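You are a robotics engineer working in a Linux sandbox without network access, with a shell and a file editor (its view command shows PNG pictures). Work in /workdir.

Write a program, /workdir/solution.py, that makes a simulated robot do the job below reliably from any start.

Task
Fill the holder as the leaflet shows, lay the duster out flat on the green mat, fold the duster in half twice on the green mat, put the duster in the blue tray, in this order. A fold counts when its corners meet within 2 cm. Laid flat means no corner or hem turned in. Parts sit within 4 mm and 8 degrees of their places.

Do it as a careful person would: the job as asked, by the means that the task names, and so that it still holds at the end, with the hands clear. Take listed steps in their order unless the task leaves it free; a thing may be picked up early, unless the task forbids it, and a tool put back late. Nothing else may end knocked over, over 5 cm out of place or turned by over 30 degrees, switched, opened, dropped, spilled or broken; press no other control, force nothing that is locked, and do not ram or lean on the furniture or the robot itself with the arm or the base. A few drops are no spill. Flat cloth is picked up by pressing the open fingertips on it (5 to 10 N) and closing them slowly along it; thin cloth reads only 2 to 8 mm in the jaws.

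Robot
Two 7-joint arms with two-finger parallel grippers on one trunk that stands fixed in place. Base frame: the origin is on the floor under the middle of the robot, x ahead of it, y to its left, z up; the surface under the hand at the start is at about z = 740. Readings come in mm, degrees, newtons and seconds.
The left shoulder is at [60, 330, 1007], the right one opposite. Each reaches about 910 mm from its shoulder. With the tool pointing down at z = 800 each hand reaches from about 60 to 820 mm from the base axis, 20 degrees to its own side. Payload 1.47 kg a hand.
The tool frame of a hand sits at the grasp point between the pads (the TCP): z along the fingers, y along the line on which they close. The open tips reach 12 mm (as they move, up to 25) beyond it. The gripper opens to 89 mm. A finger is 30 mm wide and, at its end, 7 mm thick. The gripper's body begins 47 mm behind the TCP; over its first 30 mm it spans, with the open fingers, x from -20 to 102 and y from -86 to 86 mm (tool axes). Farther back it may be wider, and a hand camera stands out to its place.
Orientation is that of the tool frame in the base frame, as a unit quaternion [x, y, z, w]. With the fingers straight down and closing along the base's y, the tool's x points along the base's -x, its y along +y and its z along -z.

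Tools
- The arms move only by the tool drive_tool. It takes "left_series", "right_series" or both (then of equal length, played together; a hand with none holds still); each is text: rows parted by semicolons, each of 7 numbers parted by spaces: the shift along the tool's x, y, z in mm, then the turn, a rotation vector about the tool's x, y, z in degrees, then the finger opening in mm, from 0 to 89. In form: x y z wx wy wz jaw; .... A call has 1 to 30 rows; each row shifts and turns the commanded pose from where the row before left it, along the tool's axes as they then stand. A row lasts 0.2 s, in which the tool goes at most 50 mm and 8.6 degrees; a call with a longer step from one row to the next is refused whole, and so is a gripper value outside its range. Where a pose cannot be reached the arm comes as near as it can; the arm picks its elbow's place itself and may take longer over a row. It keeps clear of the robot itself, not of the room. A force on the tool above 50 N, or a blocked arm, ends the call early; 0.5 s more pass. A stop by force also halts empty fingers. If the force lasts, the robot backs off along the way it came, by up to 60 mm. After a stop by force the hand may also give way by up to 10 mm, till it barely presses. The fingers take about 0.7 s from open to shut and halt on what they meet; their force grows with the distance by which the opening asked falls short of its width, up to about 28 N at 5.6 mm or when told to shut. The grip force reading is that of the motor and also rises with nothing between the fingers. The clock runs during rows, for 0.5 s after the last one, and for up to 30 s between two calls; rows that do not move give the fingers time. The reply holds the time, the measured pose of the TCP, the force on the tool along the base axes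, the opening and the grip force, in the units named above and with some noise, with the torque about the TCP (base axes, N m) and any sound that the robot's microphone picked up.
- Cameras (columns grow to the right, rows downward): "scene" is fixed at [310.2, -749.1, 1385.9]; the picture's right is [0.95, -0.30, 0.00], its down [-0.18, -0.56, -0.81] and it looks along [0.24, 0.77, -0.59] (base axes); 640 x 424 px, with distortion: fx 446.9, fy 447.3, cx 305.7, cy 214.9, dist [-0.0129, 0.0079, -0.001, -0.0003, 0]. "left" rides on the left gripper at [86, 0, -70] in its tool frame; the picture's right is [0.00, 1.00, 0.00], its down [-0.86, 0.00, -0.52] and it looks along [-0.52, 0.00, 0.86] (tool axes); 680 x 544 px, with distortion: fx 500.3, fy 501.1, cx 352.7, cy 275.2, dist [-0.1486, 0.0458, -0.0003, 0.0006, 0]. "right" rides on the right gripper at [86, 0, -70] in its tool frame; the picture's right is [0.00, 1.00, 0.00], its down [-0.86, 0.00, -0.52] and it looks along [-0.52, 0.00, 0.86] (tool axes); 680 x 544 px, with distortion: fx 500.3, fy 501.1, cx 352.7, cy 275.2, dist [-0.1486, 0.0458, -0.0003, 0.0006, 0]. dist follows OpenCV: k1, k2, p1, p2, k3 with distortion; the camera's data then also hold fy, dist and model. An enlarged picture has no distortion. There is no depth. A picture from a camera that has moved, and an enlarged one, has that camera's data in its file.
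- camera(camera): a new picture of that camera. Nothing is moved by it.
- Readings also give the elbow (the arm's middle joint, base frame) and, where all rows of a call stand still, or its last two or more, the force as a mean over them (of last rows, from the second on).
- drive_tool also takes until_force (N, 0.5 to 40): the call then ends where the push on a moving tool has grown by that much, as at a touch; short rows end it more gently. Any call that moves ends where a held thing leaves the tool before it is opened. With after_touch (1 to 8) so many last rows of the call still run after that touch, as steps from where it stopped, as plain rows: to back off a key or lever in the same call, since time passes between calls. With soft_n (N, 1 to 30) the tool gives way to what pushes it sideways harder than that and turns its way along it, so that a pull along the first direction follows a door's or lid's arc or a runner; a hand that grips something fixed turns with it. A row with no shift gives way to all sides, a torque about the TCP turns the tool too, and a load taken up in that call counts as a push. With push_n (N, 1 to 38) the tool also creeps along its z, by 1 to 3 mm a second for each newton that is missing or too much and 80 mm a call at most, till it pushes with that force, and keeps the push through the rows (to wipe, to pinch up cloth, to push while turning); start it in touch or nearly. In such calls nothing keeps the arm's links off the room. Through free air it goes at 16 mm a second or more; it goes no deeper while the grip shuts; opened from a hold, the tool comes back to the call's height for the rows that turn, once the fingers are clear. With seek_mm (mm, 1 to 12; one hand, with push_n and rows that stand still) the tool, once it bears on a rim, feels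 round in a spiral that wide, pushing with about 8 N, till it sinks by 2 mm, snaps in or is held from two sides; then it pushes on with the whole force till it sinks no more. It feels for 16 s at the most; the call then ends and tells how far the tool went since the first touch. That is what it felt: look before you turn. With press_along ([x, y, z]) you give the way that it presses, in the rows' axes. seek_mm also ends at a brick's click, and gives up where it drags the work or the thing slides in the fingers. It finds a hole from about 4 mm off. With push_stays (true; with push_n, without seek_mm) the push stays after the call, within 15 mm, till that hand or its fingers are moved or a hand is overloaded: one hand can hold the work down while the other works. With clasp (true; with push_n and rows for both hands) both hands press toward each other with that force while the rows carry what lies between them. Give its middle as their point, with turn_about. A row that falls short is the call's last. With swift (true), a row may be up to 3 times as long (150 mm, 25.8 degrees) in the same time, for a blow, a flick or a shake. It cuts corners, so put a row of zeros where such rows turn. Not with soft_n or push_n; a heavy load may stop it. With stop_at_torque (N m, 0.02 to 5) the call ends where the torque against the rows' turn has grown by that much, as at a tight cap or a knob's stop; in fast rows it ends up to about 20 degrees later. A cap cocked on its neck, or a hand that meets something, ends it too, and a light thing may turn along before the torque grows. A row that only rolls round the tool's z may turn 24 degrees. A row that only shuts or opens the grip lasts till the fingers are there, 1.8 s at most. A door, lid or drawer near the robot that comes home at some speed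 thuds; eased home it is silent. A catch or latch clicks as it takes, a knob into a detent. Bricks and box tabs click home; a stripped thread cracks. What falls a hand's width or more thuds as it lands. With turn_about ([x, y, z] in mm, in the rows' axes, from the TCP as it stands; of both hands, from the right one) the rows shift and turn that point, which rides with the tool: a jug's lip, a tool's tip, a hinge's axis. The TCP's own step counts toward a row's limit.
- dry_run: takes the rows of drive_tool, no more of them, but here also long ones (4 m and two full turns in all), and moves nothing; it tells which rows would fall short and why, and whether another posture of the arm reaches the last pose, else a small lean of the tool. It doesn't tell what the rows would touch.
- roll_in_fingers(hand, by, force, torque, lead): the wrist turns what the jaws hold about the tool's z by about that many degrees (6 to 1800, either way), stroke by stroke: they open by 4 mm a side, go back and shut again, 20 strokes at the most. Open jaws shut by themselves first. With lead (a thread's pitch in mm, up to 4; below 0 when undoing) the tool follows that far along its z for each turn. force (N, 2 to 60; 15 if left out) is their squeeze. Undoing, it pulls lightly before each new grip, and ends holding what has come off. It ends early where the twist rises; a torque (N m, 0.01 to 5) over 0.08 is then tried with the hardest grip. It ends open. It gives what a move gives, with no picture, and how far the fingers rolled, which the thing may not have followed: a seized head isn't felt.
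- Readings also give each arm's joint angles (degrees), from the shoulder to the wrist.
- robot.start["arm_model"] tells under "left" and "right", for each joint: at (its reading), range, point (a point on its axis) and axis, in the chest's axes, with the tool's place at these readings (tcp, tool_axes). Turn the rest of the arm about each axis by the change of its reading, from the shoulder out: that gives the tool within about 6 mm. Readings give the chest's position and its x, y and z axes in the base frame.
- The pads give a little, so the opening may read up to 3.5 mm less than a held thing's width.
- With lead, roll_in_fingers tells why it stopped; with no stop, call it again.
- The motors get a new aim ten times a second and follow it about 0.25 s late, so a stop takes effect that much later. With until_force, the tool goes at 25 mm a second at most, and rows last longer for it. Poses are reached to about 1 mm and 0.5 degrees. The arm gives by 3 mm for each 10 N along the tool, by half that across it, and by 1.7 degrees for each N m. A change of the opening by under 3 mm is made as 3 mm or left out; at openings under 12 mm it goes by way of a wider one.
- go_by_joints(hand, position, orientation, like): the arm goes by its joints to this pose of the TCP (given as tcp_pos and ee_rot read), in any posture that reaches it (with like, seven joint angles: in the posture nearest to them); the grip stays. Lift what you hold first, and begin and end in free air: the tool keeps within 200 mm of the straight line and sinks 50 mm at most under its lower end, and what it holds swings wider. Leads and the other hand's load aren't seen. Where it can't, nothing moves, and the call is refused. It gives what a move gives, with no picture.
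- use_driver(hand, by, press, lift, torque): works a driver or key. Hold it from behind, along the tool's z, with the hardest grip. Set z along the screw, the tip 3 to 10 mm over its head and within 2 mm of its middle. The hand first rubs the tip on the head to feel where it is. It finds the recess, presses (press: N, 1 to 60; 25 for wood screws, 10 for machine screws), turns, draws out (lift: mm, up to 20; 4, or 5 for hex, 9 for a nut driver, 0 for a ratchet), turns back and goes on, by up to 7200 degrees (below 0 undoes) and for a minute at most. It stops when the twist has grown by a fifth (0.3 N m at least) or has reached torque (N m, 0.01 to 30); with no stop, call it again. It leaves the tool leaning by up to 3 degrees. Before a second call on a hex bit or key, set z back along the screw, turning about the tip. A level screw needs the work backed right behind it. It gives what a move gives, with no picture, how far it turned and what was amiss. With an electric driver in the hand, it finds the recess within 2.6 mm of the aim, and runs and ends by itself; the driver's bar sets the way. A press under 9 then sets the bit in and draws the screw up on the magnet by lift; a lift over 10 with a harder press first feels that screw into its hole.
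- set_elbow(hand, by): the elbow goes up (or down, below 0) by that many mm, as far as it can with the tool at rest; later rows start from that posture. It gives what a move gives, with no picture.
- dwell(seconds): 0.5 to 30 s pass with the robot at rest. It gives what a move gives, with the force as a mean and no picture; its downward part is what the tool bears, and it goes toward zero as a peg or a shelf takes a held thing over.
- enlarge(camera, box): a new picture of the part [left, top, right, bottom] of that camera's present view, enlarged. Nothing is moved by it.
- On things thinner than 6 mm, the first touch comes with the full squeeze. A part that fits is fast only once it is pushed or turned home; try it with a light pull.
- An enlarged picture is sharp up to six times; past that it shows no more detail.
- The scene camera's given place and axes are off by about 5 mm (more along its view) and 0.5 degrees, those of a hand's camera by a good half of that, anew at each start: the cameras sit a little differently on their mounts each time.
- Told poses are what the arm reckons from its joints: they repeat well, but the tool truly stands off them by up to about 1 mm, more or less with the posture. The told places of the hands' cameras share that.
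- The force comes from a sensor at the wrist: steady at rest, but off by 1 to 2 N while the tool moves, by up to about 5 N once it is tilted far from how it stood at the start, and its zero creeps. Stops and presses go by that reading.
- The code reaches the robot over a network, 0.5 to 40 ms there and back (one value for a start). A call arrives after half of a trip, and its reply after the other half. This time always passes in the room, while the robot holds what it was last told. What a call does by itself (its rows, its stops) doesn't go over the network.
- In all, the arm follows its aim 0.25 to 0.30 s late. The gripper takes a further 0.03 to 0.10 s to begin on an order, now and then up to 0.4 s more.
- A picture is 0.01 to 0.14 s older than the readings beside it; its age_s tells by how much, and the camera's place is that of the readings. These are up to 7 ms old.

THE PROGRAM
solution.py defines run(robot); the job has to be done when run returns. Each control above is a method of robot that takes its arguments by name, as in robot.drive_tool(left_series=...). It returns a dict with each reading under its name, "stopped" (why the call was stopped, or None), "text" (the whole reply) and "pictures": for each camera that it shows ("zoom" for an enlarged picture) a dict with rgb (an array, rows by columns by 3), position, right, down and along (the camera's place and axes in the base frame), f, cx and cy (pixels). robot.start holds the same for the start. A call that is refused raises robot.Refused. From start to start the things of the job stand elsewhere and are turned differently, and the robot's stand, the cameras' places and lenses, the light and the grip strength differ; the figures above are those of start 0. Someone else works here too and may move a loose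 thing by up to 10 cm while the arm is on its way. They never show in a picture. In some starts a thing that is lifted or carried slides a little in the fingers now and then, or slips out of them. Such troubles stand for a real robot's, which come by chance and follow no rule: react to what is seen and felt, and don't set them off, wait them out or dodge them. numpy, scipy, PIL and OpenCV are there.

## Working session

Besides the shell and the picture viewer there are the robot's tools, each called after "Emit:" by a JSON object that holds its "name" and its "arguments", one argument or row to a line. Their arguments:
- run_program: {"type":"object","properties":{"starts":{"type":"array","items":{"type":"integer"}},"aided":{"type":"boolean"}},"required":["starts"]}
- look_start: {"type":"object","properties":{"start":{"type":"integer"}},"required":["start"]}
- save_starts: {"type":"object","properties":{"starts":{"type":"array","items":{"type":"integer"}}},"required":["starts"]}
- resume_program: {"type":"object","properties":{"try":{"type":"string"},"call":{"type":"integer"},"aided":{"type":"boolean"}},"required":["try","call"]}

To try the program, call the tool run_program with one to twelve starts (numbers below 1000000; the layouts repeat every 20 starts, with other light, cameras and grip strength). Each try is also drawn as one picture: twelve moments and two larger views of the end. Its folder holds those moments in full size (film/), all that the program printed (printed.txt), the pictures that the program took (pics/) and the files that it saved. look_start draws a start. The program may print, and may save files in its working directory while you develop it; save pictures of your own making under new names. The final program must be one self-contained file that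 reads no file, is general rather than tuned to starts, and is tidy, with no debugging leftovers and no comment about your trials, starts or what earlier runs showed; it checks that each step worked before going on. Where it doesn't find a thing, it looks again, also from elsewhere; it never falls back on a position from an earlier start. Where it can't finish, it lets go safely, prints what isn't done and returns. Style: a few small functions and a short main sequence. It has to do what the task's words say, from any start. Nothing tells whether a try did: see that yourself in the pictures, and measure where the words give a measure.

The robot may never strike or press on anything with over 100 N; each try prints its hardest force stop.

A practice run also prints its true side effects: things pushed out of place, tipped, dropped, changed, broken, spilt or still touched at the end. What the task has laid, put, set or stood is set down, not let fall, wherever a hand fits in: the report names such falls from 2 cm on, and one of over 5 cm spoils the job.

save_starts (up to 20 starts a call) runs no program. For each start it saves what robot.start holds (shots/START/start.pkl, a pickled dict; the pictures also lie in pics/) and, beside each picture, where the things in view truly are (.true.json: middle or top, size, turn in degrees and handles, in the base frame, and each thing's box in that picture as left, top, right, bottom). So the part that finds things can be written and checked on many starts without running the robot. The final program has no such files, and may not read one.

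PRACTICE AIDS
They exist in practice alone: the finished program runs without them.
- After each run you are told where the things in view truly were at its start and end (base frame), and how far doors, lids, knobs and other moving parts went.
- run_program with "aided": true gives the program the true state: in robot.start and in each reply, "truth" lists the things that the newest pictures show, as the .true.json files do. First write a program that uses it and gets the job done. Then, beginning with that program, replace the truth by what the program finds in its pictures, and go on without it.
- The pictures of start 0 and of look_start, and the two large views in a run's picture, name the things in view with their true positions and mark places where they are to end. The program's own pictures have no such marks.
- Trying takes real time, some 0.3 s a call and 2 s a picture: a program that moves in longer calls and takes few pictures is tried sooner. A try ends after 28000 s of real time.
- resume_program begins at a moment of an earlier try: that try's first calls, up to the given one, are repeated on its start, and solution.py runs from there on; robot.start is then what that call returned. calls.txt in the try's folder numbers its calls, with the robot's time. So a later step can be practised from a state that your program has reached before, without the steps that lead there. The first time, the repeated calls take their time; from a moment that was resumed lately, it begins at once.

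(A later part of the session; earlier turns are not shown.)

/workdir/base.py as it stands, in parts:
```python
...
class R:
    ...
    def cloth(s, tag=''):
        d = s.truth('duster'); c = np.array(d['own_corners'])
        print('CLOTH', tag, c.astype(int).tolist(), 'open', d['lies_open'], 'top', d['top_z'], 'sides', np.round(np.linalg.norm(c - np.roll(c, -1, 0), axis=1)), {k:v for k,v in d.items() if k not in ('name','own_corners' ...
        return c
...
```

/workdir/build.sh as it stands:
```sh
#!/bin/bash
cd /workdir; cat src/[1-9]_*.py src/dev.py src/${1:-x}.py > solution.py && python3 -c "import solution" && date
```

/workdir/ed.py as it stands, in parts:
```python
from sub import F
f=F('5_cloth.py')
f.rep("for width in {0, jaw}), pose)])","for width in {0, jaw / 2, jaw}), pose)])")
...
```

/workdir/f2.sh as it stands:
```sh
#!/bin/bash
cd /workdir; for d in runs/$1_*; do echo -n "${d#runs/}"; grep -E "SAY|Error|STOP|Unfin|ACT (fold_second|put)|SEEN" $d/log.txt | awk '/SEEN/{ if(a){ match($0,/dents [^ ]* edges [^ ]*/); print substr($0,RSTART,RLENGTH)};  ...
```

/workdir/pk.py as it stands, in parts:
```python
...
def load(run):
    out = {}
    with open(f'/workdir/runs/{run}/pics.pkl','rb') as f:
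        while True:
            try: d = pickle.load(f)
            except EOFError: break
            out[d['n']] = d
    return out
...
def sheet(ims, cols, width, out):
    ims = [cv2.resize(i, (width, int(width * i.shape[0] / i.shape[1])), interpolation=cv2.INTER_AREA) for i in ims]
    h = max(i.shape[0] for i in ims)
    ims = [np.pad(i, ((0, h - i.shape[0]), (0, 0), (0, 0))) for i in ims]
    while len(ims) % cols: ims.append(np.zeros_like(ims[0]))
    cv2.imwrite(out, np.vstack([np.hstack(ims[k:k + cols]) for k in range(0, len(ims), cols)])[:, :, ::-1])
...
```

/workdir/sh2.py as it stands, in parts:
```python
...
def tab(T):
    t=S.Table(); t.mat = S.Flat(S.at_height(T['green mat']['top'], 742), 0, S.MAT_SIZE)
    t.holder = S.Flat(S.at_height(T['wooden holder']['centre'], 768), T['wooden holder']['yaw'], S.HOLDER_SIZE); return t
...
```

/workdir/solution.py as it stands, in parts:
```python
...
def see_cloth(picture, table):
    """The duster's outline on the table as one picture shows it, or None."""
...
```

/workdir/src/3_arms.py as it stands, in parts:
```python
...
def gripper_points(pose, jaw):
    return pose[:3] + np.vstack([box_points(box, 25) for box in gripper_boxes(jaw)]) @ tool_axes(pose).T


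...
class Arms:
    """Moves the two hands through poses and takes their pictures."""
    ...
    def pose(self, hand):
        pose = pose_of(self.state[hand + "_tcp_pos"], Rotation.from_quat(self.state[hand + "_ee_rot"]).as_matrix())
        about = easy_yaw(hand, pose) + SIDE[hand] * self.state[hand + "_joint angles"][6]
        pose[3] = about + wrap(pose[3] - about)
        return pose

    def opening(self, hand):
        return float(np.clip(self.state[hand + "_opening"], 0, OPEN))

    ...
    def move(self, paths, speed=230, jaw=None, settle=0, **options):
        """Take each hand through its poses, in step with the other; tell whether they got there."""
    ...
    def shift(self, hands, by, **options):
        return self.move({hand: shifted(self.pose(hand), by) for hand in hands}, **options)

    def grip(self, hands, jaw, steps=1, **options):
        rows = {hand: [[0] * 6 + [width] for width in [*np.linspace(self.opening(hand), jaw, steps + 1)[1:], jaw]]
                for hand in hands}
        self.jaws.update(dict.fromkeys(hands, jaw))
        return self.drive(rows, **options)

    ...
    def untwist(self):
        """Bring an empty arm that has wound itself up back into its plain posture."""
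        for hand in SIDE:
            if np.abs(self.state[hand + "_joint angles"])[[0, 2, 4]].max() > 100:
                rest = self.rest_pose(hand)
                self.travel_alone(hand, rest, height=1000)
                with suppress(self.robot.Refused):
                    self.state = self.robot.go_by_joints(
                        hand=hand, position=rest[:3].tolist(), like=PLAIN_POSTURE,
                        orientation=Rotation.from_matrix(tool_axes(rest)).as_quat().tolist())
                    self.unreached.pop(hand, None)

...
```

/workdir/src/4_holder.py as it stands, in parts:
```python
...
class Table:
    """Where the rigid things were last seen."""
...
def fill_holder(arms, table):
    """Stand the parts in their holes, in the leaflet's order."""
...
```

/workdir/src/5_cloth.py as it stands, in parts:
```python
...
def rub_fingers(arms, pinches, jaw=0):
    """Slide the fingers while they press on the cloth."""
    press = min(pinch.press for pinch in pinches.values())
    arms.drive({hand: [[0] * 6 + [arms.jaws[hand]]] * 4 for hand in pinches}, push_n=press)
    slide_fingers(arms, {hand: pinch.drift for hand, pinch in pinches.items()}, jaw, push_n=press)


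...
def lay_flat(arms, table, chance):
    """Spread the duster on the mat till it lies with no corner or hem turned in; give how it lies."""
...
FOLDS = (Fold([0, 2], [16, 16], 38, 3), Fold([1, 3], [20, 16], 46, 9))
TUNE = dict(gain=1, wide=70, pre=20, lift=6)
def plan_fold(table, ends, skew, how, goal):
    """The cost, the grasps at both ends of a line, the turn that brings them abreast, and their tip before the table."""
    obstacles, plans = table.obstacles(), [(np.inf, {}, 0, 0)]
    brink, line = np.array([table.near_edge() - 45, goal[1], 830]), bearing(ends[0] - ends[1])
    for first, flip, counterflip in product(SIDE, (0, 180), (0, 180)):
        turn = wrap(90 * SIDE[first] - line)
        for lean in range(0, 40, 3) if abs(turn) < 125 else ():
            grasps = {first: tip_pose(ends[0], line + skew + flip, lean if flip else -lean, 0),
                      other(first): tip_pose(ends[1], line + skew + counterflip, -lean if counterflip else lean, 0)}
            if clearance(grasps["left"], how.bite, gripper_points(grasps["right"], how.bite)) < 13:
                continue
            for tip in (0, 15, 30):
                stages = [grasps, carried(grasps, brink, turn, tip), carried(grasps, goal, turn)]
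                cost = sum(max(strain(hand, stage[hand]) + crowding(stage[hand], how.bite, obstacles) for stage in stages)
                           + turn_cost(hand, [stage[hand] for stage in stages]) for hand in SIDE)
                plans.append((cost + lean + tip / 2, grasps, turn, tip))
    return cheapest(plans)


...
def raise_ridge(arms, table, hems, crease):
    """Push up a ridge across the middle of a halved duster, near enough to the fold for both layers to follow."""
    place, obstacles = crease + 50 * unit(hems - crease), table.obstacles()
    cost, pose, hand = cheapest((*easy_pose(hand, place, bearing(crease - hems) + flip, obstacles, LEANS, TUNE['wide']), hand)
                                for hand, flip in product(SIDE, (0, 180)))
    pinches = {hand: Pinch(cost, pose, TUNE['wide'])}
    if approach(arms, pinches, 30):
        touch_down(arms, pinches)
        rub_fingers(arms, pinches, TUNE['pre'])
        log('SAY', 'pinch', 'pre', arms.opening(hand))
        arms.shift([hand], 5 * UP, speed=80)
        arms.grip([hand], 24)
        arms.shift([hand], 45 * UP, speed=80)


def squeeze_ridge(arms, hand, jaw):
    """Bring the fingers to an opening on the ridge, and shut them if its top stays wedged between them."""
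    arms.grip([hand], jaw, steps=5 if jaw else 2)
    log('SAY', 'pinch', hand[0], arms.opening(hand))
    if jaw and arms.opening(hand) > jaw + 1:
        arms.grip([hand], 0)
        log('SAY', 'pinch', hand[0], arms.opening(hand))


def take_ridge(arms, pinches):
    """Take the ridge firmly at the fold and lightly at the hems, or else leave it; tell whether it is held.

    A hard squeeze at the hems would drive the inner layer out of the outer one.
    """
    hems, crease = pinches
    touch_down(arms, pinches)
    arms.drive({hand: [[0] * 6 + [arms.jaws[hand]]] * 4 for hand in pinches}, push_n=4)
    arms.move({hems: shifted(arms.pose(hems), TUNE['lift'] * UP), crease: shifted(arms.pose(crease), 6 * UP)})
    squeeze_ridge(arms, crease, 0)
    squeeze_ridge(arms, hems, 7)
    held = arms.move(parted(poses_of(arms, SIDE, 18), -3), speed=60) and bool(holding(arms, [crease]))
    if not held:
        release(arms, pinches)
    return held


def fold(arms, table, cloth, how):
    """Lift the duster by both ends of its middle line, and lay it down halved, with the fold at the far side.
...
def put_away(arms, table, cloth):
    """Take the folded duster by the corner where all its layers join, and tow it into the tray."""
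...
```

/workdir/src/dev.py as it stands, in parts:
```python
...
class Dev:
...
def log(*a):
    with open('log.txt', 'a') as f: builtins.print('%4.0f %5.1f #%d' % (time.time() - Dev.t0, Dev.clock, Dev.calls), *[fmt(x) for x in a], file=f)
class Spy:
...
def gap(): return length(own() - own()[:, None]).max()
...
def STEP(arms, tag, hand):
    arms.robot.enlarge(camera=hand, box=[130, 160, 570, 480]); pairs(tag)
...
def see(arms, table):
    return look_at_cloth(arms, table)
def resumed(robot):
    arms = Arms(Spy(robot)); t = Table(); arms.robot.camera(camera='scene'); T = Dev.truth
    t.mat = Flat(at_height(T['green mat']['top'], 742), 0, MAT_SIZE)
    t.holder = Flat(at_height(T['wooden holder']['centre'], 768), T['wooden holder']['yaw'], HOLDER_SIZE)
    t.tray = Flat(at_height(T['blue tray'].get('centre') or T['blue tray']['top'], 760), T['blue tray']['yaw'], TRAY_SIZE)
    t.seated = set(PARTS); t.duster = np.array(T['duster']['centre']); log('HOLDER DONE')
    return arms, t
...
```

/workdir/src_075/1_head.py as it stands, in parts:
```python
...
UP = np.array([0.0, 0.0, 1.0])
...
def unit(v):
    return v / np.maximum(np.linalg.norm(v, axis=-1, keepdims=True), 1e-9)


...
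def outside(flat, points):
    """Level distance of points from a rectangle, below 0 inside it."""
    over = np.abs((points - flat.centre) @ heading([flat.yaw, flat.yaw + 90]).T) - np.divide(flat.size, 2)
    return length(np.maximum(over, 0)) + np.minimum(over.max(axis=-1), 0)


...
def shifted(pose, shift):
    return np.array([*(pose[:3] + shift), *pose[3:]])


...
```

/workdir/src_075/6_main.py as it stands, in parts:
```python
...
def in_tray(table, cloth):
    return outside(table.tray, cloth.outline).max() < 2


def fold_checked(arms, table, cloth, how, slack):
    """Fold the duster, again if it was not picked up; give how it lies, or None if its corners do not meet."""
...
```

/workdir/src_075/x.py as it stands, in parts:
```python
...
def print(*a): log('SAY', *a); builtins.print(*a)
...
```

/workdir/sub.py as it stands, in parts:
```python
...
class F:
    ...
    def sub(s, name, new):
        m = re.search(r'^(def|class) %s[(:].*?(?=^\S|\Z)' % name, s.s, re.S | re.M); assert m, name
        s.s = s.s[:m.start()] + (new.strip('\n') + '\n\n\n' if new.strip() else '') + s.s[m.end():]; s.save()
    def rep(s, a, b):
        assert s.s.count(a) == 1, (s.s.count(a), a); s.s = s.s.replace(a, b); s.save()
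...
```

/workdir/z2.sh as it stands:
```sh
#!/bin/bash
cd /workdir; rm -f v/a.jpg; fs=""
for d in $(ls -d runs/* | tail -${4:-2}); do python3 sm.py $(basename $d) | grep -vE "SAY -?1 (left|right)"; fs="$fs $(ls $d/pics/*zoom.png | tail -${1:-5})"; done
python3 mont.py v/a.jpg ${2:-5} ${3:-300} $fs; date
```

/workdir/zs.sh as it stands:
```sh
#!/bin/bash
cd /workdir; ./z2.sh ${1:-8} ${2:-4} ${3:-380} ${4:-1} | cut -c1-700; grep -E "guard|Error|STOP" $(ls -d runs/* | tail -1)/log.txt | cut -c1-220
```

```bash
cd /workdir; grep -vE "  mv|fit_flat|see_tray|see_holder" $(ls -d runs/* | tail -1)/log.txt | cut -c1-150 | tail -40
```

```text
 118  91.8 #2 HOLDER DONE
 134 103.0 #7 see_part (pic1 pic2) oil bottle arr(54480, 3) -> ([683.2,-76.3,759.2] [0.93,0.37,-0.07])
 134 103.0 #7 see_part (pic1 pic2) nozzle tube arr(54480, 3) -> ([600.1,-203.7,742.0] [-0.0,0.0,1.0])
 152 120.8 #11 rake oil bottle -> None
 152 120.8 #11 turn_up oil bottle -> None
 161 123.8 #14 see_part (pic3 pic4) oil bottle arr(54480, 3) -> ([673.3,-94.6,759.8] [0.7,0.71,-0.08])
 162 123.8 #14 see_part (pic3 pic4) nozzle tube arr(54480, 3) -> ([600.2,-203.7,742.0] [-0.0,0.0,1.0])
 179 142.7 #18 rake oil bottle -> None
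 179 142.7 #18 turn_up oil bottle -> None
 191 145.6 #21 see_part (pic5 pic6) oil bottle arr(54500, 3) -> ([673.0,-110.2,758.8] [0.64,0.77,-0.06])
 191 145.6 #21 see_part (pic5 pic6) nozzle tube arr(54500, 3) -> ([600.0,-203.6,742.0] [-0.0,0.0,1.0])
 202 156.1 #23 see_part (pic7) oil bottle arr(6561, 3) -> ([673.3,-111.6,758.4] [0.63,0.77,-0.05])
 212 167.3 #26 take right oil bottle 48 [703.7,-74.5,770.0,50.2,0.0,0.0] 43 -> True
 229 180.0 #30 turn_up oil bottle -> None
 240 182.8 #33 see_part (pic8 pic9) oil bottle arr(54480, 3) -> ([477.3,6.3,758.3] [-0.78,-0.62,-0.05])
 240 182.8 #33 see_part (pic8 pic9) nozzle tube arr(54480, 3) -> ([600.1,-203.8,742.0] [-0.0,0.0,1.0])
 249 192.1 #35 see_part (pic10) oil bottle arr(6523, 3) -> ([475.3,5.4,761.0] [-0.75,-0.66,-0.1])
 259 200.9 #38 take left oil bottle 48 [432.2,-31.8,771.7,-141.5,-50.0,0.0] 43 -> True
 270 209.6 #42 turn_up oil bottle -> None
 287 219.1 #47 see_part (pic11 pic12) oil bottle arr(54504, 3) -> ([434.1,-24.9,742.0] [0.0,0.0,1.0])
 287 219.1 #47 see_part (pic11 pic12) nozzle tube arr(54504, 3) -> ([600.2,-203.9,742.0] [-0.0,0.0,1.0])
 295 228.1 #49 see_part (pic13) oil bottle arr(6524, 3) -> ([432.0,-27.2,742.0] [-0.0,0.0,1.0])
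 303 235.8 #52 take right oil bottle 50 [427.7,-26.4,801.3,170.0,-20.0,0.0] 72 -> True
 304 235.8 #53 see_held right oil bottle ([-16.2,0.0,57.2] [0.34,-0.0,-0.94]) 0.20 1.00 -> ([-16.3,0.1,57.0] [0.35,0.02,-0.94])
 308 238.5 #54   STOP stopped in row 9 (right hand): the held thing left the tool; the commanded pose is now the measured one
 308 238.5 #54   NOTE heardd
 308 238.5 #54 seat oil bottle -> None
 308 238.5 #54 Traceback (most recent call last):
  File "solution.py", line 2004, in run
    fill_holder(arms, table)
    ~~~~~~~~~~~^^^^^^^^^^^^^
  File "solution.py", line 1029, in fill_holder
    survey(arms, table)
    ~~~~~~^^^^^^^^^^^^^
  File "solution.py", line 2001, in survey2
    if time.time() - Dev.t0 > 300: raise Unfinished('dev time')
                                   ^^^^^^^^^^^^^^^^^^^^^^^^^^^^
<run_path>.Unfinished: dev time

 308 238.5 #54 DONE
```

```bash
cd /workdir && cat > src/p.py <<'E'
def run(robot):
    Dev.limit = LIMIT
    try:
        if RESUME: arms, table = resumed(robot); Dev.inner = np.array([1, 0, 0, 1], bool)
        else:
            arms, table = Arms(Spy(robot)), Table(); fill_holder(arms, table); log('HOLDER DONE')
        chance = np.random.default_rng(0)
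        while True:
            if not RESUME: TUNE.update(gain=float(RNG.choice([1, 1.6])), pre=int(RNG.choice([20, 12])), lift=int(RNG.choice([6, 14])))
            else: TUNE.update(SET)
            if RESUME == 2: cloth = see(arms, table)
            else: cloth = fold_checked(arms, table, see(arms, table) if RESUME else lay_flat(arms, table, chance), FOLDS[0], 2)
            if cloth is None:
                if RESUME: break
                continue
            log('SAY', 'pinch', [int(10 * TUNE['gain'])] + list(TUNE.values())[1:]); Dev.limit = 1e9
            fold(arms, table, cloth, FOLDS[1]); cloth = see(arms, table)
            if gap() < 60: corner_shots(arms, table, cloth)
            if gap() < 24 and TOW:
                for _ in range(2):
                    put_away(arms, table, cloth); cloth = see(arms, table); log('SAY', 'pinch in', int(outside(table.tray, cloth.outline).max()), (cloth.centre - table.tray.centre)[:2].astype(int))
                    if gap() > 60: break
                    corner_shots(arms, table, cloth)
                    if in_tray(table, cloth): break
            Dev.limit = LIMIT
            if RESUME or time.time() - Dev.t0 > LIMIT - 350: break
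    except Exception:
        import traceback; log(traceback.format_exc()[-500:])
    log('DONE')
RESUME, LIMIT, TOW, SET = 1, 2700, True, dict(gain=1, pre=12, lift=14)
E
./build.sh p
```

```text
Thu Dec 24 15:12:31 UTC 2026
```

Emit:
{"name": "resume_program", "arguments": {
  "try": "075_start160",
  "call": 207,
  "aided": true
}}

```text
start 160: the program ran to its end; ended at 443 s after 25 calls; force stops 0; side effects: none; picture: runs/077_start160/film.png
truly, at the start (base frame, mm): wooden holder middle [735.0, 40.0, 755.0], turned -109.0 degrees; spray bottle middle [512.0, -22.0, 799.0], turned -138.0 degrees; glue stick middle [481.0, 134.0, 786.0], turned 9.0 degrees; grease pot middle [482.0, 75.0, 766.0], turned 149.0 degrees; oil bottle middle [607.0, -133.0, 791.0], turned 152.0 degrees; nozzle tube middle [577.0, 82.0, 774.0], turned 14.0 degrees; duster middle [469.0, 250.0, 759.0], its own corners [[576.0, 292.0, 756.0], [538.0, 220.0, 758.0], [364.0, 202.0, 741.0], [465.0, 319.0, 741.0]], 24% lying open; green mat top [547.0, 2.0, 742.0], turned -90.0 degrees; blue tray top [491.0, -302.0, 744.0], turned -92.0 degrees; blue tray middle [491.0, -302.0, 751.0], turned -92.0 degrees
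truly, at the end (base frame, mm): wooden holder middle [735.0, 40.0, 755.0], turned -109.0 degrees; spray bottle middle [765.0, 128.0, 807.0], turned -109.0 degrees; glue stick middle [750.0, 85.0, 794.0], turned -29.0 degrees; grease pot middle [733.0, 38.0, 775.0], turned 168.0 degrees; oil bottle middle [718.0, -12.0, 800.0], turned -158.0 degrees; nozzle tube middle [704.0, -51.0, 783.0], turned 32.0 degrees; duster middle [460.0, 10.0, 745.0], its own corners [[399.0, -121.0, 745.0], [418.0, 154.0, 744.0], [393.0, 139.0, 756.0], [397.0, -136.0, 752.0]], 51% lying open; green mat top [547.0, 2.0, 742.0], turned -90.0 degrees; blue tray top [491.0, -302.0, 744.0], turned -92.0 degrees; blue tray middle [491.0, -302.0, 751.0], turned -92.0 degrees
```

```bash
cd /workdir && ./f2.sh 077; ./zs.sh 10 5 320 1 | tail -3
```

```text
077_start160k5.0 
93 #4 p1 f[6,6,2,4,-2,4,1,4] own[[1,-8,8 9,-9,13 7,-3,2 4,-2,0]]
Pk5.0 (2.7 2.7) 228>fold_first 52 #24 p4 d[3,16,8,1] e[148,295,142,274] GAP[[-25,-15,12],[-2,-15,7]]
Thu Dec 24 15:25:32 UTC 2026
```

View /workdir/v/a.jpg

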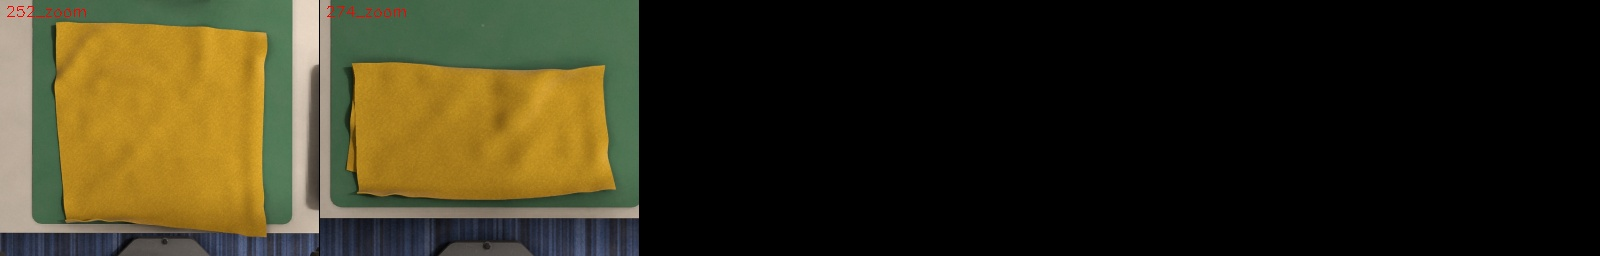

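```bash
cd /workdir && cat > set.sh <<'E'
#!/bin/bash
cd /workdir; sed -i "s/^RESUME, LIMIT.*/RESUME, LIMIT, TOW, SET = $1, ${3:-2700}, ${4:-True}, dict($2)/" src/p.py; ./build.sh p
E
chmod +x set.sh; sed -i 's/            if cloth is None:$/            if cloth is None or RESUME == 3:/' src/p.py; ./set.sh 3 "gain=0.5"
```

```text
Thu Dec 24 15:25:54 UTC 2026
```

Emit:
{"name": "resume_program", "arguments": {
  "try": "075_start160",
  "call": 207,
  "aided": true
}}

```text
start 160: the program ran to its end; ended at 443 s after 25 calls; force stops 0; side effects: none; picture: runs/078_start160/film.png
truly, at the start (base frame, mm): wooden holder middle [735.0, 40.0, 755.0], turned -109.0 degrees; spray bottle middle [512.0, -22.0, 799.0], turned -138.0 degrees; glue stick middle [481.0, 134.0, 786.0], turned 9.0 degrees; grease pot middle [482.0, 75.0, 766.0], turned 149.0 degrees; oil bottle middle [607.0, -133.0, 791.0], turned 152.0 degrees; nozzle tube middle [577.0, 82.0, 774.0], turned 14.0 degrees; duster middle [469.0, 250.0, 759.0], its own corners [[576.0, 292.0, 756.0], [538.0, 220.0, 758.0], [364.0, 202.0, 741.0], [465.0, 319.0, 741.0]], 24% lying open; green mat top [547.0, 2.0, 742.0], turned -90.0 degrees; blue tray top [491.0, -302.0, 744.0], turned -92.0 degrees; blue tray middle [491.0, -302.0, 751.0], turned -92.0 degrees
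truly, at the end (base frame, mm): wooden holder middle [735.0, 40.0, 755.0], turned -109.0 degrees; spray bottle middle [765.0, 128.0, 807.0], turned -109.0 degrees; glue stick middle [750.0, 85.0, 794.0], turned -29.0 degrees; grease pot middle [733.0, 38.0, 775.0], turned 168.0 degrees; oil bottle middle [718.0, -12.0, 800.0], turned -158.0 degrees; nozzle tube middle [704.0, -51.0, 783.0], turned 32.0 degrees; duster middle [460.0, 9.0, 745.0], its own corners [[398.0, -128.0, 745.0], [401.0, 149.0, 744.0], [408.0, 140.0, 760.0], [396.0, -133.0, 752.0]], 49% lying open; green mat top [547.0, 2.0, 742.0], turned -90.0 degrees; blue tray top [491.0, -302.0, 744.0], turned -92.0 degrees; blue tray middle [491.0, -302.0, 751.0], turned -92.0 degrees
```

```bash
cd /workdir && ./set.sh 3 "gain=-0.7"
```

```text
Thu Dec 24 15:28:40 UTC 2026
```

Emit:
{"name": "resume_program", "arguments": {
  "try": "075_start160",
  "call": 207,
  "aided": true
}}

```text
start 160: the program ran to its end; ended at 439 s after 25 calls; force stops 0; side effects: none; picture: runs/079_start160/film.png
truly, at the start (base frame, mm): wooden holder middle [735.0, 40.0, 755.0], turned -109.0 degrees; spray bottle middle [512.0, -22.0, 799.0], turned -138.0 degrees; glue stick middle [481.0, 134.0, 786.0], turned 9.0 degrees; grease pot middle [482.0, 75.0, 766.0], turned 149.0 degrees; oil bottle middle [607.0, -133.0, 791.0], turned 152.0 degrees; nozzle tube middle [577.0, 82.0, 774.0], turned 14.0 degrees; duster middle [469.0, 250.0, 759.0], its own corners [[576.0, 292.0, 756.0], [538.0, 220.0, 758.0], [364.0, 202.0, 741.0], [465.0, 319.0, 741.0]], 24% lying open; green mat top [547.0, 2.0, 742.0], turned -90.0 degrees; blue tray top [491.0, -302.0, 744.0], turned -92.0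 degrees; blue tray middle [491.0, -302.0, 751.0], turned -92.0 degrees
truly, at the end (base frame, mm): wooden holder middle [735.0, 40.0, 755.0], turned -109.0 degrees; spray bottle middle [765.0, 128.0, 807.0], turned -109.0 degrees; glue stick middle [750.0, 85.0, 794.0], turned -29.0 degrees; grease pot middle [733.0, 38.0, 775.0], turned 168.0 degrees; oil bottle middle [718.0, -12.0, 800.0], turned -158.0 degrees; nozzle tube middle [704.0, -51.0, 783.0], turned 32.0 degrees; duster middle [461.0, 7.0, 745.0], its own corners [[396.0, -125.0, 746.0], [401.0, 151.0, 744.0], [405.0, 135.0, 758.0], [397.0, -135.0, 751.0]], 50% lying open; green mat top [547.0, 2.0, 742.0], turned -90.0 degrees; blue tray top [491.0, -302.0, 744.0], turned -92.0 degrees; blue tray middle [491.0, -302.0, 751.0], turned -92.0 degrees
```

```bash
cd /workdir && ./zs.sh 1 3 400 3 | grep -E "^P|UTC"; grep -E "EXACT|pinch_up" runs/07[789]*/log.txt | cut -c1-220
```

```text
Pk5.0 (2.7 2.7) 228>fold_first 52 #24 p4 d[3,16,8,1] e[148,295,142,274] GAP[[-25,-15,12],[-2,-15,7]]
Pk2.5 (2.7 2.7) 228>fold_first 50 #24 p4 d[3,6,3,2] e[138,285,139,273] GAP[[7,-9,16],[-2,-5,7]]
Pk-3.5 (2.1 2.3) 228>fold_first 51 #24 p4 d[5,5,3,2] e[136,291,139,277] GAP[[4,-16,14],[1,-10,5]]
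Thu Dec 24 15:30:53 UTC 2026
runs/077_start160/log.txt: 643 403.5 #9 EXACT [[641.9,137.9],[379.9,125.5],[358.9,-128.0],[629.1,-128.9]] [[627,-133,743],[637,139,751],[384,125,756],[361,-133,745]]
runs/077_start160/log.txt: 677 422.6 #15 pinch_up {left:(8.82 [509.8,115.7,770.3,91.2,0.0,0.0] 38 [0.0,0.0,0.0] 6.50) right:(8.82 [495.0,-112.4,770.3,271.2,0.0,0.0] 38 [0.0,0.0,0.0] 6.50)} -> True
runs/078_start160/log.txt:  17 403.5 #9 EXACT [[641.9,137.9],[379.8,125.2],[358.9,-128.0],[629.0,-128.0]] [[627,-133,743],[637,139,751],[384,125,756],[361,-133,745]]
runs/078_start160/log.txt:  52 422.7 #15 pinch_up {left:(8.82 [509.8,115.6,770.3,88.8,0.0,0.0] 38 [0.0,0.0,0.0] 6.50) right:(8.82 [495.0,-112.0,770.3,268.8,0.0,0.0] 38 [0.0,0.0,0.0] 6.50)} -> True
runs/079_start160/log.txt:  18 403.3 #9 EXACT [[641.6,137.5],[379.5,125.3],[358.5,-127.9],[629.2,-127.9]] [[627,-133,743],[637,139,751],[384,125,756],[361,-133,745]]
runs/079_start160/log.txt:  48 418.5 #15 pinch_up {left:(8.85 [509.5,115.4,770.3,82.8,0.0,0.0] 38 [0.0,0.0,0.0] 6.50) right:(8.85 [494.9,-111.9,770.3,262.8,0.0,0.0] 38 [0.0,0.0,0.0] 6.50)} -> True
```

```bash
cd /workdir && sed -i 's/if gap() < 24 and TOW:/if gap() < (60 if RESUME else 24) and TOW:/' src/p.py; ./set.sh 1 "gain=0.5, pre=12, lift=14"
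```

```text
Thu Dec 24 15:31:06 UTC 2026
```

Emit:
{"name": "resume_program", "arguments": {
  "try": "075_start160",
  "call": 207,
  "aided": true
}}

```text
start 160: the program ran to its end; ended at 498 s after 52 calls; force stops 0; side effects: none; picture: runs/080_start160/film.png
truly, at the start (base frame, mm): wooden holder middle [735.0, 40.0, 755.0], turned -109.0 degrees; spray bottle middle [512.0, -22.0, 799.0], turned -138.0 degrees; glue stick middle [481.0, 134.0, 786.0], turned 9.0 degrees; grease pot middle [482.0, 75.0, 766.0], turned 149.0 degrees; oil bottle middle [607.0, -133.0, 791.0], turned 152.0 degrees; nozzle tube middle [577.0, 82.0, 774.0], turned 14.0 degrees; duster middle [469.0, 250.0, 759.0], its own corners [[576.0, 292.0, 756.0], [538.0, 220.0, 758.0], [364.0, 202.0, 741.0], [465.0, 319.0, 741.0]], 24% lying open; green mat top [547.0, 2.0, 742.0], turned -90.0 degrees; blue tray top [491.0, -302.0, 744.0], turned -92.0 degrees; blue tray middle [491.0, -302.0, 751.0], turned -92.0 degrees
truly, at the end (base frame, mm): wooden holder middle [735.0, 40.0, 755.0], turned -109.0 degrees; spray bottle middle [765.0, 128.0, 807.0], turned -109.0 degrees; glue stick middle [750.0, 85.0, 794.0], turned -29.0 degrees; grease pot middle [733.0, 38.0, 775.0], turned 168.0 degrees; oil bottle middle [718.0, -12.0, 800.0], turned -158.0 degrees; nozzle tube middle [704.0, -51.0, 783.0], turned 32.0 degrees; duster middle [462.0, 8.0, 748.0], its own corners [[401.0, -105.0, 746.0], [407.0, 128.0, 744.0], [412.0, 115.0, 759.0], [398.0, -106.0, 750.0]], 41% lying open; green mat top [547.0, 2.0, 742.0], turned -90.0 degrees; blue tray top [491.0, -302.0, 744.0], turned -92.0 degrees; blue tray middle [491.0, -302.0, 751.0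], turned -92.0 degrees
```

```bash
cd /workdir && ./f2.sh 080; ./zs.sh 9 5 320 1 | tail -2
```

```text
080_start160k2.5 
(5 70 12 14) k-0.7 s [9,9] [-6,0] 275 pre 11.50 r [9,7] [-6,0] 234 r 4.00 l 5.70 g [11,4] [-1,-3] 231 d[5,8,4,1] e[140,236,141,218] 
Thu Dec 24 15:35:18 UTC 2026
 203 489.2 #45 NOTE guard [407.6,7.2,803.1,180.0,-21.1,0.0] [522.1,10.4,792.6,-180.1,21.0,0.1]
```

View /workdir/v/a.jpg

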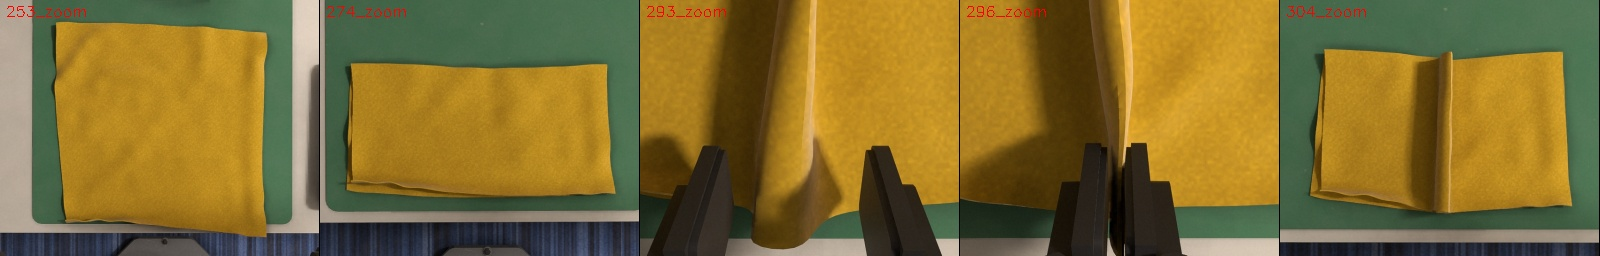

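```bash
cd /workdir && python3 - <<'E'
from sub import F
f=F('5_cloth.py')
f.rep("arms.move({hems: shifted(arms.pose(hems), TUNE['lift'] * UP), crease: shifted(arms.pose(crease), 6 * UP)})","arms.shift(pinches, TUNE['lift'] * UP)")
f.rep("gripper_points(grasps[\"right\"], how.bite)) < 13:","gripper_points(grasps[\"right\"], how.bite)) < 15:")
E
./set.sh 1 "gain=0.5, pre=12, lift=14"
```

```text
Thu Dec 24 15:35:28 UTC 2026
```

Emit:
{"name": "resume_program", "arguments": {
  "try": "075_start160",
  "call": 207,
  "aided": true
}}

```text
start 160: the program ran to its end; ended at 507 s after 55 calls; force stops 0; side effects: none; picture: runs/081_start160/film.png
truly, at the start (base frame, mm): wooden holder middle [735.0, 40.0, 755.0], turned -109.0 degrees; spray bottle middle [512.0, -22.0, 799.0], turned -138.0 degrees; glue stick middle [481.0, 134.0, 786.0], turned 9.0 degrees; grease pot middle [482.0, 75.0, 766.0], turned 149.0 degrees; oil bottle middle [607.0, -133.0, 791.0], turned 152.0 degrees; nozzle tube middle [577.0, 82.0, 774.0], turned 14.0 degrees; duster middle [469.0, 250.0, 759.0], its own corners [[576.0, 292.0, 756.0], [538.0, 220.0, 758.0], [364.0, 202.0, 741.0], [465.0, 319.0, 741.0]], 24% lying open; green mat top [547.0, 2.0, 742.0], turned -90.0 degrees; blue tray top [491.0, -302.0, 744.0], turned -92.0 degrees; blue tray middle [491.0, -302.0, 751.0], turned -92.0 degrees
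truly, at the end (base frame, mm): wooden holder middle [735.0, 40.0, 755.0], turned -109.0 degrees; spray bottle middle [765.0, 128.0, 807.0], turned -109.0 degrees; glue stick middle [750.0, 85.0, 794.0], turned -29.0 degrees; grease pot middle [733.0, 38.0, 775.0], turned 168.0 degrees; oil bottle middle [718.0, -12.0, 800.0], turned -158.0 degrees; nozzle tube middle [704.0, -51.0, 783.0], turned 32.0 degrees; duster middle [461.0, 36.0, 747.0], its own corners [[371.0, 73.0, 753.0], [370.0, 65.0, 746.0], [422.0, 115.0, 743.0], [408.0, 112.0, 750.0]], 30% lying open; green mat top [547.0, 2.0, 742.0], turned -90.0 degrees; blue tray top [491.0, -302.0, 744.0], turned -92.0 degrees; blue tray middle [491.0, -302.0, 751.0], turned -92.0 degrees
```

```bash
cd /workdir && ./f2.sh 081; ./zs.sh 10 5 320 1 | tail -2
```

```text
081_start160k2.4 
(5 70 12 14) k-0.9 s [11,6] [-6,-1] 275 pre 10.50 r [12,3] [-6,-1] 233 r 4.00 l 10.50 l 8.40 g [12,-1] [-1,-4] 233 d[2,38,21,4] e[178,160,161,133] 
P(5 70 12 14) Pk-0.9 Ps [11,6] [-6,-1] 275 Ppre 10.50 Pr [12,3] [-6,-1] 233 Pr 4.00 Pl 10.50 Pl 8.40 Pg [12,-1] [-1,-4] 233 (2.3 4.0) 92>fold_second 29 #54 p7 d[2,38,21,4] e[178,160,161,133] GAP 72 [[-52,-50,3],[-14,-3,7],[-51,-42,10]]
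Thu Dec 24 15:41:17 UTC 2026
```

View /workdir/v/a.jpg

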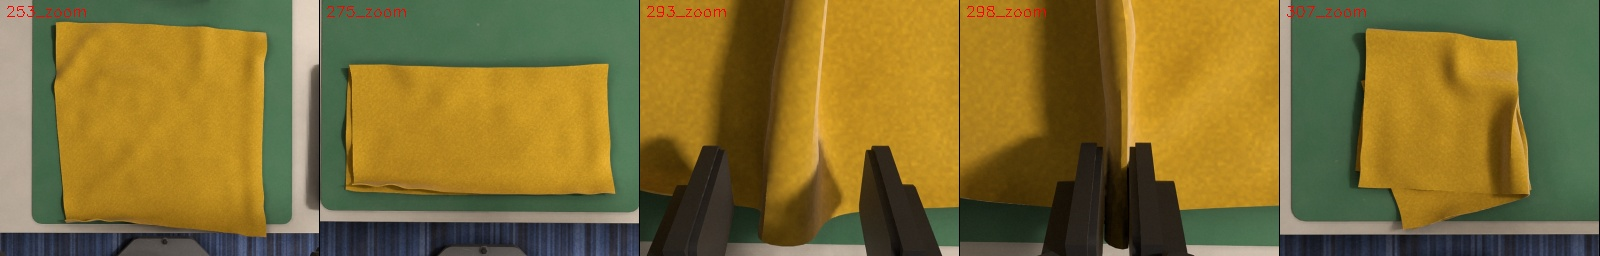

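```bash
cd /workdir && python3 - <<'E'
from sub import F
f=F('5_cloth.py')
f.rep('''        rub_fingers(arms, pinches, TUNE['pre'])
        log('SAY', 'pinch', 'pre', arms.opening(hand))
        arms.shift([hand], 5 * UP, speed=80)
        arms.grip([hand], 24)
''','''        rub_fingers(arms, pinches, 16)
        arms.shift([hand], 6 * UP, speed=80)
        for step, jaw in TUNE['nibble']:
            if step:
                arms.shift([hand], step * unit(hems - crease), speed=80)
            arms.grip([hand], jaw)
            log('SAY', 'pinch', 'pre', arms.opening(hand))
            arms.grip([hand], 24)
            STEP(arms, 'n', hand)
''')
f.sub('squeeze_ridge','''
def squeeze_ridge(arms, hand, jaw):
    """Bring the fingers to an opening on the ridge, again while its top stays wedged between them."""
    arms.grip([hand], 14, steps=3)
    for _ in range(3):
        arms.grip([hand], jaw)
        log('SAY', 'pinch', hand[0], arms.opening(hand))
        if arms.opening(hand) < 7.5:
            return True
        arms.grip([hand], 14)
    arms.grip([hand], jaw)
''')
E
./set.sh 1 "gain=0.5, lift=9, nibble=[(0,0)]"
```

```text
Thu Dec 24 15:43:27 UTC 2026
```

Emit:
{"name": "resume_program", "arguments": {
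  "try": "075_start160",
  "call": 207,
  "aided": true
}}

```text
start 160: the program ran to its end; ended at 511 s after 58 calls; force stops 0; side effects: none; picture: runs/082_start160/film.png
truly, at the start (base frame, mm): wooden holder middle [735.0, 40.0, 755.0], turned -109.0 degrees; spray bottle middle [512.0, -22.0, 799.0], turned -138.0 degrees; glue stick middle [481.0, 134.0, 786.0], turned 9.0 degrees; grease pot middle [482.0, 75.0, 766.0], turned 149.0 degrees; oil bottle middle [607.0, -133.0, 791.0], turned 152.0 degrees; nozzle tube middle [577.0, 82.0, 774.0], turned 14.0 degrees; duster middle [469.0, 250.0, 759.0], its own corners [[576.0, 292.0, 756.0], [538.0, 220.0, 758.0], [364.0, 202.0, 741.0], [465.0, 319.0, 741.0]], 24% lying open; green mat top [547.0, 2.0, 742.0], turned -90.0 degrees; blue tray top [491.0, -302.0, 744.0], turned -92.0 degrees; blue tray middle [491.0, -302.0, 751.0], turned -92.0 degrees
truly, at the end (base frame, mm): wooden holder middle [735.0, 40.0, 755.0], turned -109.0 degrees; spray bottle middle [765.0, 128.0, 807.0], turned -109.0 degrees; glue stick middle [750.0, 85.0, 794.0], turned -29.0 degrees; grease pot middle [733.0, 38.0, 775.0], turned 168.0 degrees; oil bottle middle [718.0, -12.0, 800.0], turned -158.0 degrees; nozzle tube middle [704.0, -51.0, 783.0], turned 32.0 degrees; duster middle [474.0, 42.0, 747.0], its own corners [[406.0, 109.0, 749.0], [404.0, 96.0, 743.0], [423.0, 108.0, 743.0], [409.0, 113.0, 751.0]], 27% lying open; green mat top [547.0, 2.0, 742.0], turned -90.0 degrees; blue tray top [491.0, -302.0, 744.0], turned -92.0 degrees; blue tray middle [491.0, -302.0, 751.0], turned -92.0 degrees
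```

```bash
cd /workdir && ./f2.sh 082; ./zs.sh 10 5 320 1 | tail -2
```

```text
082_start160k2.5 
(5 70 20 9 ((0 0))) k-0.7 s [9,9] [-5,-2] 275 pre 4.80 n [14,9] [-5,-2] 236 r [13,2] [-6,-2] 236 r 3.60 l 6.10 g [15,0] [-2,-4] 219 d[4,5,6,4] e[146,147,145,139]    is not defined. Did you mean: 'corners_of'? 
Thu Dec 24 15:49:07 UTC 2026
NameError: name 'corner_shots' is not defined. Did you mean: 'corners_of'?
```

View /workdir/v/a.jpg

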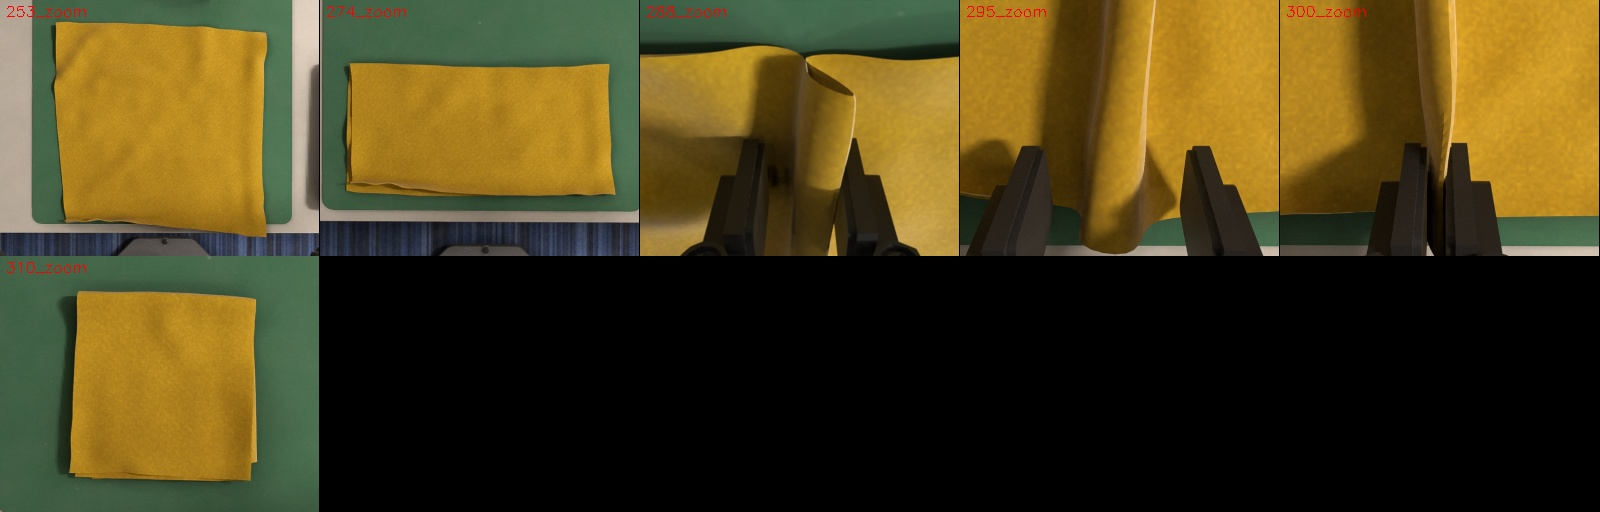

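```bash
cd /workdir && python3 - <<'E'
import re
s=open('src_075/p.py').read(); m=re.search(r'def corner_shots.*?(?=^def run)',s,re.S|re.M)
d=open('src/dev.py').read()
pre=s[:m.end()]
if 'def corner_shots' not in d: open('src/dev.py','a').write(pre)
print(pre[:300])
E
cat > sh4.py <<'E'
import glob,re,json,numpy as np,pk,pickle
from multiprocessing import Pool
import solution as S
from sh2 import tab,U
def one(f):
    L=open(f).read().split('\n'); out=[]; D=None
    for k in [k for k,l in enumerate(L) if 'ACT fold_first' in l]:
        n=int(re.search(r'SEEN p(\d+)',[l for l in L[k:] if 'SEEN' in l][0]).group(1))
        if not [l for l in L[k:k+16] if 'EXACT' in l]: continue
        D=D or pk.load(f.split('/')[1])
        P=[pk.pic(D[m]) for m in (n,n+1,n+2)]
        cl=[S.see_cloth(p,tab(p.truth)) for p in P]
        a=np.array(D[n]['truth']['duster']['own_corners'])
        out.append(dict(f=f,n=n,a=a,fr=[c.frame for c in cl],ol=[c.outline for c in cl]))
    return out
if __name__=='__main__':
    R=sum(Pool(4).map(one,sorted(glob.glob('runs/0[67][59]_*/log.txt'))),[]); pickle.dump(R,open('sh4.pkl','wb'))
E
./build.sh p; python3 sh4.py; cat > sh5.py <<'E'
import pickle,numpy as np
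R=pickle.load(open('sh4.pkl','rb')); T=[]
for r in R:
    a=r['a']; o=np.argsort(a[:,1]); sig=(a[o[1],1]-a[o[0],1]+a[o[3],1]-a[o[2],1])/2
    ols=r['ol']; fr=r['fr'][0]; x0=(fr[0,0]+fr[3,0])/2
    def w(o,lo,hi):
        m=(o[:,0]<x0-lo)&(o[:,0]>x0-hi); y=o[m,1]; c=fr[:,1].mean(); return y[y>c+100].mean()-y[y<c-100].mean()
    W=[[w(o,*b) for b in ((8,35),(50,85),(95,125))] for o in ols]
    T.append([sig,np.linalg.norm(fr[1]-fr[2]),*W[0],*np.mean(W[1:],axis=0),max(abs(a[o[0],0]-a[o[1],0]),abs(a[o[2],0]-a[o[3],0]))])
T=np.array(T); np.set_printoptions(suppress=True,precision=1,linewidth=200); print(T[np.argsort(T[:,0])]); np.set_printoptions(precision=2); print(np.corrcoef(T.T)[0])
E
python3 sh5.py
```

```text
RNG = np.random.default_rng()
def corner_shots(arms, table, cloth):
    c, u, v, q = stack(cloth); out = unit(u + v)
    for off, height in ((None, 0), (190, 270)):
        hand = Dev.hand
        if off:
            cands = [(strain(h, p), h, p) for h in SIDE for yaw in (bearing(out) + 180, bearing
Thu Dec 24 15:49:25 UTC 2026
[[  0.  283.  271.2 275.9 280.2 267.4 275.2 280.7   8. ]
 [  0.5 279.4 274.4 274.4 276.9 274.8 274.1 276.9   3. ]
 [  0.5 283.  276.2 278.5 279.8 276.6 278.3 280.4   5. ]
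 [  1.5 282.9 276.4 277.4 280.2 276.7 277.6 280.5   3. ]
 [  1.5 279.8 279.2 277.6 278.4 279.6 277.9 278.3   1. ]
 [  1.5 282.2 278.5 279.4 279.8 278.3 279.  280.    3. ]
 [  1.5 277.2 274.  272.8 275.7 269.  272.7 274.4   1. ]
 [  1.5 279.4 280.3 279.4 278.2 280.8 280.  279.    0. ]
 [  2.  274.7 271.3 271.8 273.2 272.  272.7 273.2  11. ]
 [  2.5 281.1 277.5 276.3 278.6 277.7 276.  279.3   2. ]
 [  2.5 281.6 274.7 276.4 279.  276.6 277.5 280.4   5. ]
 [  2.5 277.8 275.6 276.8 275.2 275.2 276.7 275.3   5. ]
 [  2.5 281.4 277.5 277.6 279.4 276.9 277.4 279.    4. ]
 [  2.5 283.4 271.5 273.2 279.7 271.2 272.4 278.6   6. ]
 [  3.  282.3 270.8 273.  278.3 271.5 272.9 277.9   5. ]
 [  3.  279.1 271.5 274.4 275.7 271.  273.  275.1   4. ]
 [  3.5 278.1 275.7 275.6 276.  276.6 275.9 276.4   1. ]
 [  3.5 277.  273.5 273.2 275.3 274.3 273.9 276.4  10. ]
 [  3.5 273.2 273.8 271.5 271.1 274.5 271.3 271.9   0. ]
 [  4.5 279.8 273.2 272.2 276.8 272.5 271.8 276.4   2. ]
 [  4.5 286.6 269.2 275.  281.6 269.5 274.6 281.6   7. ]
 [  4.5 285.6 277.4 278.3 282.2 277.4 278.1 282.7   6. ]
 [  4.5 281.6 275.9 275.4 279.9 276.2 275.5 279.7   2. ]
 [  5.5 274.8 275.9 273.9 273.8 275.5 273.2 273.2   1. ]
 [  5.5 277.2 276.1 275.1 276.7 276.  275.2 276.3  14. ]
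 [  5.5 283.3 276.  278.9 280.8 275.2 278.7 280.2   4. ]
 [  5.5 285.1 273.2 276.3 281.  274.  276.3 280.6   5. ]
 [  6.  282.7 272.2 275.5 279.9 270.8 275.2 279.    4. ]
 [  6.  284.  274.5 275.9 280.3 264.5 275.3 279.1   5. ]
 [  6.5 281.4 276.4 278.9 280.  275.7 278.1 279.5   2. ]
 [  6.5 285.2 273.3 276.3 280.6 274.4 277.4 281.6   2. ]
 [  6.5 275.2 263.5 270.  272.  269.6 270.4 272.7   2. ]
 [  7.  284.5 276.5 279.2 281.3 276.4 278.8 281.    1. ]
 [  7.  287.2 275.5 277.2 282.3 275.8 277.6 282.7   2. ]
 [  8.  285.8 275.9 278.6 282.4 276.7 279.6 283.4   2. ]
 [  8.  285.2 272.3 277.3 279.  275.5 279.6 282.    5. ]
 [  8.  277.4 272.6 271.8 276.2 266.3 271.2 274.9   1. ]
 [  8.5 286.1 271.3 274.5 281.5 263.4 273.9 280.4   3. ]
 [  9.  288.8 272.9 277.4 284.4 272.6 277.1 284.3   3. ]
 [  9.  280.3 274.6 277.2 276.9 273.6 277.1 275.9   5. ]
 [  9.5 285.1 261.4 273.  280.6 256.8 272.4 280.6   1. ]
 [ 11.5 282.4 274.1 275.9 277.7 273.8 275.8 277.5  14. ]]
[ 1.    0.35 -0.33 -0.01  0.24 -0.35  0.01  0.2   0.05]
```

```bash
cd /workdir && cat > cn.py <<'E'
import glob,pickle,cv2,numpy as np,pk,sys
ims=[]
for f in sorted(glob.glob('runs/%s_*/corners.pkl'%sys.argv[1])):
    with open(f,'rb') as h:
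        while True:
            try: d=pickle.load(h)
            except EOFError: break
            q=d['q']; g=np.linalg.norm(q-q[:,None],axis=2).max()
            if bool(d['off'])!=bool(int(sys.argv[2])) or g>32: continue
            z=d['shot']; im=cv2.imdecode(z['rgb'],1)[:,:,::-1].copy()
            P=np.array([*d['c'][:2],743])+q@np.array([d['u'],d['v'],[0,0,1]]); l=(P-z['position'])@np.array([z['right'],z['down'],z['along']]).T
            px=l[:,:2]/l[:,2:]*z['f']+[z['cx'],z['cy']]
            for k,p in enumerate(px): cv2.circle(im,tuple(p.astype(int).tolist()),3,[(255,0,0),(0,255,255),(0,0,255),(255,255,255)][k],-1)
            cv2.putText(im,'%s %d'%(f[14:17],g),(5,40),0,1.4,(255,0,0),3); ims.append(cv2.resize(im,(600,500)))
print(len(ims)); pk.sheet(ims[:15],5,360,'v/a.jpg')
E
python3 cn.py 075 1
```

```text
3
```

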